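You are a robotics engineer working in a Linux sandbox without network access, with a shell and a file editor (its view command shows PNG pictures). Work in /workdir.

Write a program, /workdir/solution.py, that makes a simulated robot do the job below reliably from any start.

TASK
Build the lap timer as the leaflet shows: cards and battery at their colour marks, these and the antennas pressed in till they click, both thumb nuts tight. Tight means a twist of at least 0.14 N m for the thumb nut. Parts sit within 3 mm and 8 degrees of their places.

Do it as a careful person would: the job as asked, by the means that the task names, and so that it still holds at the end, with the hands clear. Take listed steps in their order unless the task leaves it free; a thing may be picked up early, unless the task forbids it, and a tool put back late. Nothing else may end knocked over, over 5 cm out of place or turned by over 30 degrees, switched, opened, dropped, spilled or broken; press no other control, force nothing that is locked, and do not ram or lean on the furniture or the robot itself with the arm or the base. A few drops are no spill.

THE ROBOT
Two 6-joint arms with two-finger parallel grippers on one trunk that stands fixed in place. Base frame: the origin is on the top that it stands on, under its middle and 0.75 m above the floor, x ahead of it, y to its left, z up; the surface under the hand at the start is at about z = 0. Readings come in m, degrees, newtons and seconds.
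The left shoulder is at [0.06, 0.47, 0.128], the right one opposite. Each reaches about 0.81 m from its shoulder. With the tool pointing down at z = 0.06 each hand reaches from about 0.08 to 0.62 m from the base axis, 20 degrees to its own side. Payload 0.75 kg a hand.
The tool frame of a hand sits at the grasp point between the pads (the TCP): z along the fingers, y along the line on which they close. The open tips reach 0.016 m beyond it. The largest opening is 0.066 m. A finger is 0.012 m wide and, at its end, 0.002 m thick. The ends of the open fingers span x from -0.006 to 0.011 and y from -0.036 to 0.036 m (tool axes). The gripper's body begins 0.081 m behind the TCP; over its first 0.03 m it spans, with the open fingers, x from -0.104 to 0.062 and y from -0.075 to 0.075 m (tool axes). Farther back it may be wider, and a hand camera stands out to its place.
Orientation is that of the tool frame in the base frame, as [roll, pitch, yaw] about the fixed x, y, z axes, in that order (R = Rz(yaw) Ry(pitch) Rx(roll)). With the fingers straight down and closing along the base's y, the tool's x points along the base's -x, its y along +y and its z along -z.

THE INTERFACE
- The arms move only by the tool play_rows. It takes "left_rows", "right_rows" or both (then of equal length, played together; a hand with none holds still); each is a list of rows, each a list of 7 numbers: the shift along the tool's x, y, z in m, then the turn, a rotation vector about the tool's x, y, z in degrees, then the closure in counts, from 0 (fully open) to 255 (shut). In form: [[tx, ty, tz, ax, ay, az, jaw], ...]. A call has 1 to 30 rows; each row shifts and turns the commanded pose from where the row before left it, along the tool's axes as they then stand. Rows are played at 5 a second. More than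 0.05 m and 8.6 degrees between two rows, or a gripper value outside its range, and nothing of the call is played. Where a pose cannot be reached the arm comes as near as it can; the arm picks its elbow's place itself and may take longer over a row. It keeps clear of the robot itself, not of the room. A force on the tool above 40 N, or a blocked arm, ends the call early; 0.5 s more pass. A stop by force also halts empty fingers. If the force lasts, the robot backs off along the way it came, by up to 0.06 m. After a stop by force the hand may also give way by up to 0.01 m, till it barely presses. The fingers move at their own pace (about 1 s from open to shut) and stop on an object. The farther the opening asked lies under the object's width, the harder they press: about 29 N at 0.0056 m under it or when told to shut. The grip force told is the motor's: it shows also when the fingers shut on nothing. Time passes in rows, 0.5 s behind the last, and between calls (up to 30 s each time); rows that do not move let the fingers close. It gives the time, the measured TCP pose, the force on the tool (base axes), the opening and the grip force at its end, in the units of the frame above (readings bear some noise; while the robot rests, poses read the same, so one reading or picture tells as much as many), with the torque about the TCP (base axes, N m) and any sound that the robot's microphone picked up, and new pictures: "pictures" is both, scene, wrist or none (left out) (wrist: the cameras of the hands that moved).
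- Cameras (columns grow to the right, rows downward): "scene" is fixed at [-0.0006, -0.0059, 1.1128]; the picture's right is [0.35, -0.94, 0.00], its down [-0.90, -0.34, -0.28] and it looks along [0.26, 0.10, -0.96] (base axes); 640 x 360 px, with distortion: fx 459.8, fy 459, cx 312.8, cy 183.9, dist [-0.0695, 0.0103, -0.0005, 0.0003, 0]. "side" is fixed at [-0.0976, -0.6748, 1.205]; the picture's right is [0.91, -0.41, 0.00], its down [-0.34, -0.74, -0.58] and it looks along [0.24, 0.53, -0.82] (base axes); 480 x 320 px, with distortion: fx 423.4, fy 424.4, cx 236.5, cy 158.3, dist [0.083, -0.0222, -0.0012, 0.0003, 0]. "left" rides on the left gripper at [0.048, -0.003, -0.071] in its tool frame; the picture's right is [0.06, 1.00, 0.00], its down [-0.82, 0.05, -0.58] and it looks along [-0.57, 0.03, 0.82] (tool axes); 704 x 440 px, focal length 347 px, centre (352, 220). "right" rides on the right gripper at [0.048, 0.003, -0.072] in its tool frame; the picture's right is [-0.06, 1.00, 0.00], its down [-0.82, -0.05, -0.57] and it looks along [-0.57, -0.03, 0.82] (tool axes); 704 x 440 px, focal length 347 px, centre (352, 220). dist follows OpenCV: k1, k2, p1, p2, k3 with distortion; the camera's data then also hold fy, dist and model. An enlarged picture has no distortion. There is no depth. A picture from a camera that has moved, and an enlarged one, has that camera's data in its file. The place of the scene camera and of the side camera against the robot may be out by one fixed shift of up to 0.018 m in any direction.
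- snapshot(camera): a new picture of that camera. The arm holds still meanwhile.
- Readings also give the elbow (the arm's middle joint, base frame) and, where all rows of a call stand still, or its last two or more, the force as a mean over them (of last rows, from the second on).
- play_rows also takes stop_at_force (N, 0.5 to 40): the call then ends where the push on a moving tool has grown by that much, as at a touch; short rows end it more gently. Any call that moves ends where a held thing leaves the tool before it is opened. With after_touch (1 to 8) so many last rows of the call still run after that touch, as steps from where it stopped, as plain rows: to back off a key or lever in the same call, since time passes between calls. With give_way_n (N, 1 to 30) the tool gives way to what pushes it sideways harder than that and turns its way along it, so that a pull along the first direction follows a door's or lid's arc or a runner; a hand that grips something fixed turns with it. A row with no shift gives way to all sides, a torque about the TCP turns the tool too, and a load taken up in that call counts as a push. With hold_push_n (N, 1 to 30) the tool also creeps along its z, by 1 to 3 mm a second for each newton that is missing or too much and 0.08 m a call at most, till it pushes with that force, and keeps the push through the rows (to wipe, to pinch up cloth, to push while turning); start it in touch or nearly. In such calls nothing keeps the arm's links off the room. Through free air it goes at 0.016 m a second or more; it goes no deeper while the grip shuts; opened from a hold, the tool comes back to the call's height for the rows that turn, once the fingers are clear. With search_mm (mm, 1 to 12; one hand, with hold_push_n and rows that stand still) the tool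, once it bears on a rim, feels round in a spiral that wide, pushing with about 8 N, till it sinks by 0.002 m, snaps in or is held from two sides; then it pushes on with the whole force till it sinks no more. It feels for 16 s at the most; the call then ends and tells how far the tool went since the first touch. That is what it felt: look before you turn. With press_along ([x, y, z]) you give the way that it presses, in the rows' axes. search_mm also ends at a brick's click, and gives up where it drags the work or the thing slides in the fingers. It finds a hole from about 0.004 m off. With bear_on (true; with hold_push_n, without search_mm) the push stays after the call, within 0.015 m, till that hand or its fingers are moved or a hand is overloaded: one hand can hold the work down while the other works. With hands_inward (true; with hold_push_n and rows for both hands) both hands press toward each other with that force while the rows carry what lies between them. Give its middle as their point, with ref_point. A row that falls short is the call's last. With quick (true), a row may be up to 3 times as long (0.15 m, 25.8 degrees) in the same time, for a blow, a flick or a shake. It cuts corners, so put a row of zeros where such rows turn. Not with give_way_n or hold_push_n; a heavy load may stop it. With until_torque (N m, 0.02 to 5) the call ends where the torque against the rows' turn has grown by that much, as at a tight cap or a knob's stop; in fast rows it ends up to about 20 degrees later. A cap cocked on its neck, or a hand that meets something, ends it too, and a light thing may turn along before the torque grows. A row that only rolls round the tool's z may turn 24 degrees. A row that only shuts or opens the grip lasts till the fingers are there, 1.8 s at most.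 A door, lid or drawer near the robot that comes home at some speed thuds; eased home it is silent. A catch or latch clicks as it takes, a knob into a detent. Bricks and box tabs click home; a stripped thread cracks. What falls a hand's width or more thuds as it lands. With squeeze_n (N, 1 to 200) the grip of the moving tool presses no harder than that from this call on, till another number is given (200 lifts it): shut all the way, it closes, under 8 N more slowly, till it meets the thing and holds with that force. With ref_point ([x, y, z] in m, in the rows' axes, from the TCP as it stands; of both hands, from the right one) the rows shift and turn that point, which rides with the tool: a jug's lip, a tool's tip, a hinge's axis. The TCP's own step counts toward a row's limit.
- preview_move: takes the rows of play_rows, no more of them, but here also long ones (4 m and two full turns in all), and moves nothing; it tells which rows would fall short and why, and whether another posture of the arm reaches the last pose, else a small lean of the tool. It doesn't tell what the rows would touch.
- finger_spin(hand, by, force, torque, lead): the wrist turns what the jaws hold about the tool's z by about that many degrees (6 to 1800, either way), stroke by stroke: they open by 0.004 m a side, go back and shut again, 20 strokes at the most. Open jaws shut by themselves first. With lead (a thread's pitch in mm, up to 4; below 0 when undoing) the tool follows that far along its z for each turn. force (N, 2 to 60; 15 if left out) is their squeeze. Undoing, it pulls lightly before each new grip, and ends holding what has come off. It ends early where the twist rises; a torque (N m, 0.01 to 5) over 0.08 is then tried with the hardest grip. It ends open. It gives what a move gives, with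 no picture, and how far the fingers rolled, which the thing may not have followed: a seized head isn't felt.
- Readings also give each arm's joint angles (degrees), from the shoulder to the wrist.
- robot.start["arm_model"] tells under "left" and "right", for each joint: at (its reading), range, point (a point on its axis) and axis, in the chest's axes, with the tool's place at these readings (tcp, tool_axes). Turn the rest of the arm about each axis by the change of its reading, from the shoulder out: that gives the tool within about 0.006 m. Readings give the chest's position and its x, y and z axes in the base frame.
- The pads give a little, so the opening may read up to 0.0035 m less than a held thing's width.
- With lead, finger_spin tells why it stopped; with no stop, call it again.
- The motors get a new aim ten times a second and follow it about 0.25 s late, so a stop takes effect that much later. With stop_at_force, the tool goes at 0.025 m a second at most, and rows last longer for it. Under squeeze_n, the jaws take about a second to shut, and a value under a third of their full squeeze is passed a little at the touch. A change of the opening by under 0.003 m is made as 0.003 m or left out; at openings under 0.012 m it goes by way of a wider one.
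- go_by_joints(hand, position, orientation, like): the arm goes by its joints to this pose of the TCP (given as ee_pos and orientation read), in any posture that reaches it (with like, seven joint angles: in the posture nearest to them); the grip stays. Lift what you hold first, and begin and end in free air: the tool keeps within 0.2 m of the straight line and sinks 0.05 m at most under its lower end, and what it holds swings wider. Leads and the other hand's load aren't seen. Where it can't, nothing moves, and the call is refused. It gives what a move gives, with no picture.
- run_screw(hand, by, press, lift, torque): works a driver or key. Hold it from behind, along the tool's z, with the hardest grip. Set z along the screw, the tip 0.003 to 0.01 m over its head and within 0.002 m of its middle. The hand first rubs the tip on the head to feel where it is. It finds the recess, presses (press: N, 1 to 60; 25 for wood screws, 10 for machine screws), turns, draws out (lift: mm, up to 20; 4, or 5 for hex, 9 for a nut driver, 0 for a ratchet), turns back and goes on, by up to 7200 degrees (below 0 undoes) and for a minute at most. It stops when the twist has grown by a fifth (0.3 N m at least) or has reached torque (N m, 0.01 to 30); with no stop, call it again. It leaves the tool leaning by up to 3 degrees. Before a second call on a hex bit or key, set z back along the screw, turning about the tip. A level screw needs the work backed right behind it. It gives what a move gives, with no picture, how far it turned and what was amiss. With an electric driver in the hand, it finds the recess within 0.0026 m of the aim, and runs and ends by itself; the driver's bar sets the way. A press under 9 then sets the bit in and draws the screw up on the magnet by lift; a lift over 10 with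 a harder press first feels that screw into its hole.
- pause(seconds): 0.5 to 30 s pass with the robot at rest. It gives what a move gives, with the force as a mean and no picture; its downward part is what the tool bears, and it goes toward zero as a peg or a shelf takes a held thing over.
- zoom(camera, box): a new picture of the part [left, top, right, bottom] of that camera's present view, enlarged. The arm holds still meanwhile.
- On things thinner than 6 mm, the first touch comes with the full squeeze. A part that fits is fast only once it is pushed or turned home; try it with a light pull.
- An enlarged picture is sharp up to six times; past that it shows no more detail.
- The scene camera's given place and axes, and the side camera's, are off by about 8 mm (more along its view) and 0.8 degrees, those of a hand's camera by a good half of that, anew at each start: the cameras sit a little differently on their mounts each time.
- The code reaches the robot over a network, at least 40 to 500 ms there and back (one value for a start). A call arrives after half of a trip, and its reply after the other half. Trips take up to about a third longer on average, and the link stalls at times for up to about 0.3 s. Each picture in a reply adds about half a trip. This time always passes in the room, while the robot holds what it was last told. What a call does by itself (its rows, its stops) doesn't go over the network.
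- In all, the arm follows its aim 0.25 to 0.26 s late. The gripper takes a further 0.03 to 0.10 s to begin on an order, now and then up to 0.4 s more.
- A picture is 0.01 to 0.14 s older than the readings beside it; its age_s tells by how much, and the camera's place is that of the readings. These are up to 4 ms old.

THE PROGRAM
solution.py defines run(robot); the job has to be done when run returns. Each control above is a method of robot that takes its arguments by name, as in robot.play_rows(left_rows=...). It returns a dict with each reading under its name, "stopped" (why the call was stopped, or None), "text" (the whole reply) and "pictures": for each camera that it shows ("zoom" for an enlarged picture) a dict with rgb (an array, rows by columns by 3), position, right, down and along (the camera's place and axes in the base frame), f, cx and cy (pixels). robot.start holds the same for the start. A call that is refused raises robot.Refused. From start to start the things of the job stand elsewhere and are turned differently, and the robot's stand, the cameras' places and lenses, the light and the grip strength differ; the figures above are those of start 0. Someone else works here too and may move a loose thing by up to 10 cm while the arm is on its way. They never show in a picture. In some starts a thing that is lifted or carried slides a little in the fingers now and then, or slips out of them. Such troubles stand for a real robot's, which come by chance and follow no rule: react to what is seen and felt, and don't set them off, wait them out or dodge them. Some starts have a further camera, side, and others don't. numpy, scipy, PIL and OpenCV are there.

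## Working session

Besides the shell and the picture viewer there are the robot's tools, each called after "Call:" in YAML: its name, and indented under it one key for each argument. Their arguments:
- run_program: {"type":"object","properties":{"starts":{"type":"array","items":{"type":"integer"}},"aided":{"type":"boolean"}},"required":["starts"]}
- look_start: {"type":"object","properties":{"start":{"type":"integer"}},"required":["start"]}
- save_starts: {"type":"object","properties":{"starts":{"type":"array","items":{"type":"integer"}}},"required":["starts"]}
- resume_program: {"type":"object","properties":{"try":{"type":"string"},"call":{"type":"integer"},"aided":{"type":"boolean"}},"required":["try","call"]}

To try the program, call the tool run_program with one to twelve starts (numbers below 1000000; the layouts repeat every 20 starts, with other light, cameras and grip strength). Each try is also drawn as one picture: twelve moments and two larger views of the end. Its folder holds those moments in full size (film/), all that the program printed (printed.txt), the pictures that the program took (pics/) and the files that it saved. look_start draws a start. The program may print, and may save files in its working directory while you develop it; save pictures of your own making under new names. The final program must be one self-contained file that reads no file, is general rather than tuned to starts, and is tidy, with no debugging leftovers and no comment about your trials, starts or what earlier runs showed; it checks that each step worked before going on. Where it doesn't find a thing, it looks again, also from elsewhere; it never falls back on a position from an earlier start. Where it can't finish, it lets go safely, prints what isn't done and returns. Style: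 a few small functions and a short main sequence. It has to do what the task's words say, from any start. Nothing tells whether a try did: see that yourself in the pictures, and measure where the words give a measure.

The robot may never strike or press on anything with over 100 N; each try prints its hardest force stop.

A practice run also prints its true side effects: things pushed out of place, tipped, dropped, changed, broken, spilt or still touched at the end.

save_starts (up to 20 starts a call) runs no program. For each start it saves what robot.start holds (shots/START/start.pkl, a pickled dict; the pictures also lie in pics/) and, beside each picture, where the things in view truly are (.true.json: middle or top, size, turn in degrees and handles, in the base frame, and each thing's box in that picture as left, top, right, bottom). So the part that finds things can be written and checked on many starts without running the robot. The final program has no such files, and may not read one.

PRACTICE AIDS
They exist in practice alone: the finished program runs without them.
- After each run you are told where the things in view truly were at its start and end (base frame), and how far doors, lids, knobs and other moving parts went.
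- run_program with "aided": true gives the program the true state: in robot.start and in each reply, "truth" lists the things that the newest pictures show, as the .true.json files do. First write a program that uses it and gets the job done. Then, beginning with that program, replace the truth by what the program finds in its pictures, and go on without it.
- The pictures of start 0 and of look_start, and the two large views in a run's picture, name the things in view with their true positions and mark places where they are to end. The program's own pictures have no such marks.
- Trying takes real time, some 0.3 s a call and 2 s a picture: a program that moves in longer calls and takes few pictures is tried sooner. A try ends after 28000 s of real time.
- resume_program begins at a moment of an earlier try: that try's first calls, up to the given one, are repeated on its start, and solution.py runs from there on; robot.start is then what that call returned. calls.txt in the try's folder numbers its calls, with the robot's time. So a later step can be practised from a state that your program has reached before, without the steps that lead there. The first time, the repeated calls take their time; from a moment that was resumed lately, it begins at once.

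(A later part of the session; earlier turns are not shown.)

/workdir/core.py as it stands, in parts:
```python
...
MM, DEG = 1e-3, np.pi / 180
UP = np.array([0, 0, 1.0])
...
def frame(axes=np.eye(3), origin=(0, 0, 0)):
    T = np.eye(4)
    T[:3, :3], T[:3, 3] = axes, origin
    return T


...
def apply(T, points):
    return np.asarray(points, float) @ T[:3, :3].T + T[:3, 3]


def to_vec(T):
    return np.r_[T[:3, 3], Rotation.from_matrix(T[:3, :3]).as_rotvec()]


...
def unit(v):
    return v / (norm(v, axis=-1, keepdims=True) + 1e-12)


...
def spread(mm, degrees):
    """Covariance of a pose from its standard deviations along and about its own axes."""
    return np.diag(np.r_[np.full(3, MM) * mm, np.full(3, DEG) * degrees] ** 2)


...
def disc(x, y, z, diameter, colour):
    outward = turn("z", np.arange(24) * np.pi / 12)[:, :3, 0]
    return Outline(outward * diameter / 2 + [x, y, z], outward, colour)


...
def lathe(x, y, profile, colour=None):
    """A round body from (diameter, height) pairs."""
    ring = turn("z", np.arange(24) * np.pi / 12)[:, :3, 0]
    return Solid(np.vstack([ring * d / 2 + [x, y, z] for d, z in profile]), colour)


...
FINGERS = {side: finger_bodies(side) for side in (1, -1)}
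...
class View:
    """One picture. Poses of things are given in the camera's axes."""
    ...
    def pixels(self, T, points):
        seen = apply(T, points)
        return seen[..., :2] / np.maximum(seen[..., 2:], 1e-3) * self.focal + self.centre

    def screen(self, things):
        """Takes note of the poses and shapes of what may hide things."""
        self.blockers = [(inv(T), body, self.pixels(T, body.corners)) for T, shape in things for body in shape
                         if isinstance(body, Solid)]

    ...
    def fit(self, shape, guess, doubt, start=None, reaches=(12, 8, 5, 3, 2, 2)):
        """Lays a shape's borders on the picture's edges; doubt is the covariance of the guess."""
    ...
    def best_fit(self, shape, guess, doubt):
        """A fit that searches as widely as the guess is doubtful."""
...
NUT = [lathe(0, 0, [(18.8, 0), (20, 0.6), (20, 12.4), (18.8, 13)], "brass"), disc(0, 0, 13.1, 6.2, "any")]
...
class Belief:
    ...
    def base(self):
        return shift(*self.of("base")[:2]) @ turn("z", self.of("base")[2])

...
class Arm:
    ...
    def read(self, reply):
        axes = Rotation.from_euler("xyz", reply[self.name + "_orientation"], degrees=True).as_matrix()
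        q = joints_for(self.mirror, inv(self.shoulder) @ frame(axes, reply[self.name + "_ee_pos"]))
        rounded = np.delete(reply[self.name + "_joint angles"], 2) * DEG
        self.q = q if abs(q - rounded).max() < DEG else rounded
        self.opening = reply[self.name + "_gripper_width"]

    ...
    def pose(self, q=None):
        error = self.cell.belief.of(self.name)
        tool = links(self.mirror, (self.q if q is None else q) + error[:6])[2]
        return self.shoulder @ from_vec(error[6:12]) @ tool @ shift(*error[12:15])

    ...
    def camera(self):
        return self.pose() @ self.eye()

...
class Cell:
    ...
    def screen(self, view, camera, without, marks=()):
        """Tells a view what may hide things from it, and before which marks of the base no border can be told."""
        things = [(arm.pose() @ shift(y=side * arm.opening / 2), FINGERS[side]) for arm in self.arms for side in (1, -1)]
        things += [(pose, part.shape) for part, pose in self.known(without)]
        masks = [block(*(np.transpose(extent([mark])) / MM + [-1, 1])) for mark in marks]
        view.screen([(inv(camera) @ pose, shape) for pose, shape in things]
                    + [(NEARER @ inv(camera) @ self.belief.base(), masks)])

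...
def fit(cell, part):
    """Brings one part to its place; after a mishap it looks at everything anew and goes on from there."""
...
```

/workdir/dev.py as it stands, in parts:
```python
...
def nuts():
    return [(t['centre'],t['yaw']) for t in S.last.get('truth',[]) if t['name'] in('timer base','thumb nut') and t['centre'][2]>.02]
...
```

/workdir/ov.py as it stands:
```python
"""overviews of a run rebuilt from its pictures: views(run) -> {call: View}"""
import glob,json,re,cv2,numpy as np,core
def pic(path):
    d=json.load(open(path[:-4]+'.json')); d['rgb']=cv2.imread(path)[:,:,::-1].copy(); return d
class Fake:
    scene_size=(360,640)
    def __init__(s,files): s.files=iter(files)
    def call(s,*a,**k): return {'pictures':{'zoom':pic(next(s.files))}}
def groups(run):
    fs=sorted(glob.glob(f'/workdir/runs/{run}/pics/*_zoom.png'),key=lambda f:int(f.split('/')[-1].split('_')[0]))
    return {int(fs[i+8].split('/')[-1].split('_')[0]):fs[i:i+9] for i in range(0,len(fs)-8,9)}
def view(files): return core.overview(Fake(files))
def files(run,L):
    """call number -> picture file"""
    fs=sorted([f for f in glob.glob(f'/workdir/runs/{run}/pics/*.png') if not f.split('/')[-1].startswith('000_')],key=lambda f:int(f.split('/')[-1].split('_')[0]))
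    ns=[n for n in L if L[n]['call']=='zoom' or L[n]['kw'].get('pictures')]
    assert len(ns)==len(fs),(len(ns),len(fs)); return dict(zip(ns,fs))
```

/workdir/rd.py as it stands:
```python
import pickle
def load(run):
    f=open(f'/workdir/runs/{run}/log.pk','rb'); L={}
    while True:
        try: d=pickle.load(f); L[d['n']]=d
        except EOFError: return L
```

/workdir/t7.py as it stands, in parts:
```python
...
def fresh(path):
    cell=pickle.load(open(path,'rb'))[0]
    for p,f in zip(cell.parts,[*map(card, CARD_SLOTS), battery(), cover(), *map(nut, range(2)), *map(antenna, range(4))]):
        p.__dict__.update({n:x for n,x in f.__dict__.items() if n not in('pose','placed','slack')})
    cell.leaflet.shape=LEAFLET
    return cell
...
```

```bash
cd /workdir && cat > t10.py <<'E'
from core import *
import pickle,sys
np.set_printoptions(precision=2,suppress=True,linewidth=170)
O=pickle.load(open('v/nuts.pk','rb'))[::2]
for o in O: o[2].image=np.float32(o[2].image)
def shape(D,H,c,hole,z0=0): return [lathe(0,0,[(D-2*c,z0),(D,z0+c),(D,H-c),(D-2*c,H)],'brass'),disc(0,0,H+.1,hole,'any')]
def score(*p):
    s=shape(*p); sh=[];res=[]
    for run,n,v,T,_ in O:
        f=v.fit(s,T,spread([2,2,.3],.2),reaches=(5,3,2,2)); sh.append(f.share)
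        g=v.fit(s,f.pose,spread([5,5,5],3),reaches=(3,2,2)); d=to_vec(inv(f.pose)@g.pose); res.append(np.r_[(norm(g.pose[:3,3])/norm(f.pose[:3,3])-1)*100,d[4]/DEG,g.share])
    print(p,'share %.3f'%np.mean(sh),'farther%,tilt,share',np.mean(res,0),'sd',np.std(res,0),flush=True)
for p in eval(sys.argv[1]): score(*p)
E
export OMP_NUM_THREADS=1; python3 t10.py "[(20,13,.6,6.2),(19.5,13,.6,6.2),(19,13,.6,6.2),(19.2,12.5,.6,6.2),(19.2,12,.6,6.2)]" > v/a.txt & python3 t10.py "[(19.2,13,.6,5.5),(19.2,13,1.2,6.0),(19.2,13,.2,6.0),(19.2,13,.6,6.0,1),(18.6,13,.6,6.0)]" > v/b.txt; wait; cat v/a.txt v/b.txt
python3 - <<'E'
from core import *
import pickle
O=pickle.load(open('v/nuts.pk','rb'))[1::8][:12]; ims=[]
for run,n,v,T,_ in O:
    x,y=v.pixels(T,np.array([0,0,.0065])).astype(int); a=np.float32(v.image[y-50:y+50,x-50:x+50,::-1])
    if a.shape[:2]==(100,100): ims.append(cv2.resize(a*255,None,fx=3,fy=3,interpolation=cv2.INTER_CUBIC))
cv2.imwrite('v/a.png',np.vstack([np.hstack(ims[i:i+4]) for i in (0,4)]).clip(0,255).astype(np.uint8))
E
```

```text
(20, 13, 0.6, 6.2) share 0.565 farther%,tilt,share [ 4.47 -1.36  0.88] sd [1.5  1.38 0.11]
(19.5, 13, 0.6, 6.2) share 0.694 farther%,tilt,share [ 2.87 -1.5   0.93] sd [1.22 1.55 0.09]
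(19, 13, 0.6, 6.2) share 0.854 farther%,tilt,share [ 1.04 -1.32  0.94] sd [0.87 1.59 0.09]
(19.2, 12.5, 0.6, 6.2) share 0.848 farther%,tilt,share [ 1.48 -1.24  0.95] sd [0.92 1.55 0.07]
(19.2, 12, 0.6, 6.2) share 0.881 farther%,tilt,share [ 0.96 -1.2   0.95] sd [0.99 1.39 0.06]
(19.2, 13, 0.6, 5.5) share 0.675 farther%,tilt,share [ 1.82 -1.3   0.78] sd [1.3  1.63 0.09]
(19.2, 13, 1.2, 6.0) share 0.831 farther%,tilt,share [ 1.16 -1.07  0.9 ] sd [1.15 1.67 0.08]
(19.2, 13, 0.2, 6.0) share 0.731 farther%,tilt,share [ 2.11 -1.56  0.92] sd [1.11 1.58 0.09]
(19.2, 13, 0.6, 6.0, 1) share 0.806 farther%,tilt,share [ 1.62 -1.24  0.92] sd [1.08 1.55 0.07]
(18.6, 13, 0.6, 6.0) share 0.868 farther%,tilt,share [-0.51 -1.33  0.93] sd [0.86 1.66 0.09]
```

View /workdir/v/a.png

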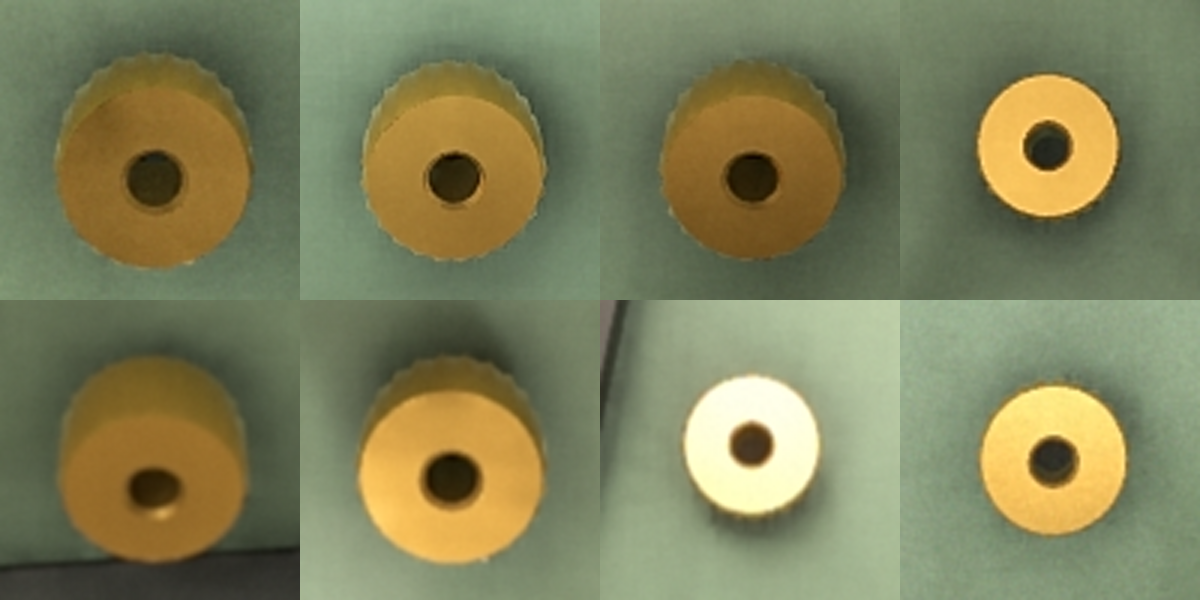

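```bash
cd /workdir && sed -i "s/^def shape.*/def shape(D,z0,T,H,hole,hz): return [lathe(0,0,[(D,z0),(D,11),(T,H)],'brass'),disc(0,0,hz,hole,'any')]/" t10.py && export OMP_NUM_THREADS=1; python3 t10.py "[(18.8,.5,18.2,13,6.2,13.1),(19.2,1,18.2,13,6.2,13.1),(18.8,1,18,13,6.2,13.1),(18.8,1,18,12.6,6.2,12.7),(18.8,.5,18,13,6.5,13.1)]" > v/a.txt & python3 t10.py "[(19.2,1,17.6,13,6.2,13.1),(18.5,.5,18,13,6.2,13.1),(18.5,1,18.2,12.6,6.3,12.7),(18.5,1,18.2,13,6.3,13.1),(19,1.5,18,13,6.3,13.1)]" > v/b.txt; wait; cat v/a.txt v/b.txt
```

```text
(18.8, 0.5, 18.2, 13, 6.2, 13.1) share 0.875 farther%,tilt,share [-0.46 -1.53  0.93] sd [0.73 1.6  0.09]
(19.2, 1, 18.2, 13, 6.2, 13.1) share 0.848 farther%,tilt,share [ 0.74 -1.36  0.92] sd [1.07 1.49 0.08]
(18.8, 1, 18, 13, 6.2, 13.1) share 0.873 farther%,tilt,share [-0.68 -1.43  0.93] sd [0.84 1.53 0.08]
(18.8, 1, 18, 12.6, 6.2, 12.7) share 0.878 farther%,tilt,share [-0.82 -1.27  0.94] sd [0.94 1.46 0.07]
(18.8, 0.5, 18, 13, 6.5, 13.1) share 0.882 farther%,tilt,share [-0.51 -1.66  0.92] sd [0.73 1.65 0.09]
(19.2, 1, 17.6, 13, 6.2, 13.1) share 0.832 farther%,tilt,share [ 0.45 -1.47  0.92] sd [1.26 1.51 0.08]
(18.5, 0.5, 18, 13, 6.2, 13.1) share 0.872 farther%,tilt,share [-1.5  -1.59  0.93] sd [0.73 1.6  0.09]
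(18.5, 1, 18.2, 12.6, 6.3, 12.7) share 0.904 farther%,tilt,share [-1.44 -1.29  0.94] sd [0.69 1.49 0.07]
(18.5, 1, 18.2, 13, 6.3, 13.1) share 0.904 farther%,tilt,share [-1.18 -1.4   0.94] sd [0.65 1.54 0.08]
(19, 1.5, 18, 13, 6.3, 13.1) share 0.883 farther%,tilt,share [-0.14 -1.44  0.93] sd [1.06 1.5  0.07]
```

```bash
cd /workdir && cat > t11.py <<'E'
"""collect tighten views of nuts (late strokes, nut down)"""
import t7,ov,sys
from t7 import *
out=[]
for d in sorted(glob.glob('runs/028*')+glob.glob('runs/031*')):
    run=d[5:]; L=load(run); F=ov.files(run,L); down=0
    for l in open(d+'/log.txt'):
        w=l.split()
        if 'CHECKPOINT' in l and w[-1] in('n6','n7'): cell=fresh(f'{d}/ck_{w[-1]}.pk'); k=int(w[-1][1])
        if len(w)>2 and w[1]=='stroke': down=down+1 if w[2]=='0.25' else 0
        elif down==1 and len(w)>3 and w[1]=='nut':
            r=L[int(w[0])]; arm=cell.arms['right_rows' in r['kw']]; arm.read(r); v=View(ov.pic(F[int(w[0])])); cam=arm.camera()
            cell.screen(v,cam,None); v.blockers=[b for b in v.blockers if any(b[1] is s for f in FINGERS.values() for s in f)]
            at=apply(cell.belief.base()@cell.parts[k].seat,np.array([*w[2:4],0],float)*MM)
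            y=unit(cam[:3,0]*[1,1,0]); P=frame(np.c_[np.cross(y,UP),y,UP],at)
            f=v.best_fit(NUT,inv(cam)@P,spread([2,2,.1],.05))
            v.maps={}; v.image=np.float16(v.image); out+=[(run,w[0],v,f.pose,f.share)]*2
pickle.dump(out,open('v/nuts2.pk','wb')); print(len(out))
E
python3 t11.py; sed -i "s/open('v\/nuts.pk'/open(sys.argv[2]/" t10.py; export OMP_NUM_THREADS=1; A="[(20,.3,19.4,13,6.2,13.1),(18.8,.5,18.5,12.8,6.3,12.9),(19.2,.5,18.6,12.8,6.3,12.9)]"; python3 t10.py "$A" v/nuts2.pk > v/a.txt & python3 t10.py "$A" v/nuts.pk > v/b.txt; wait; cat v/a.txt v/b.txt
```

```text
58
(20, 0.3, 19.4, 13, 6.2, 13.1) share 0.698 farther%,tilt,share [ 1.64 -0.47  0.76] sd [1.24 1.19 0.06]
(18.8, 0.5, 18.5, 12.8, 6.3, 12.9) share 0.866 farther%,tilt,share [ 0.12 -1.09  0.89] sd [0.72 0.62 0.05]
(19.2, 0.5, 18.6, 12.8, 6.3, 12.9) share 0.818 farther%,tilt,share [ 0.79 -1.37  0.88] sd [0.96 0.73 0.05]
(20, 0.3, 19.4, 13, 6.2, 13.1) share 0.616 farther%,tilt,share [ 3.71 -1.26  0.86] sd [1.43 1.44 0.1 ]
(18.8, 0.5, 18.5, 12.8, 6.3, 12.9) share 0.890 farther%,tilt,share [-0.08 -1.39  0.93] sd [0.66 1.53 0.08]
(19.2, 0.5, 18.6, 12.8, 6.3, 12.9) share 0.844 farther%,tilt,share [ 0.97 -1.34  0.93] sd [0.95 1.53 0.09]
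```

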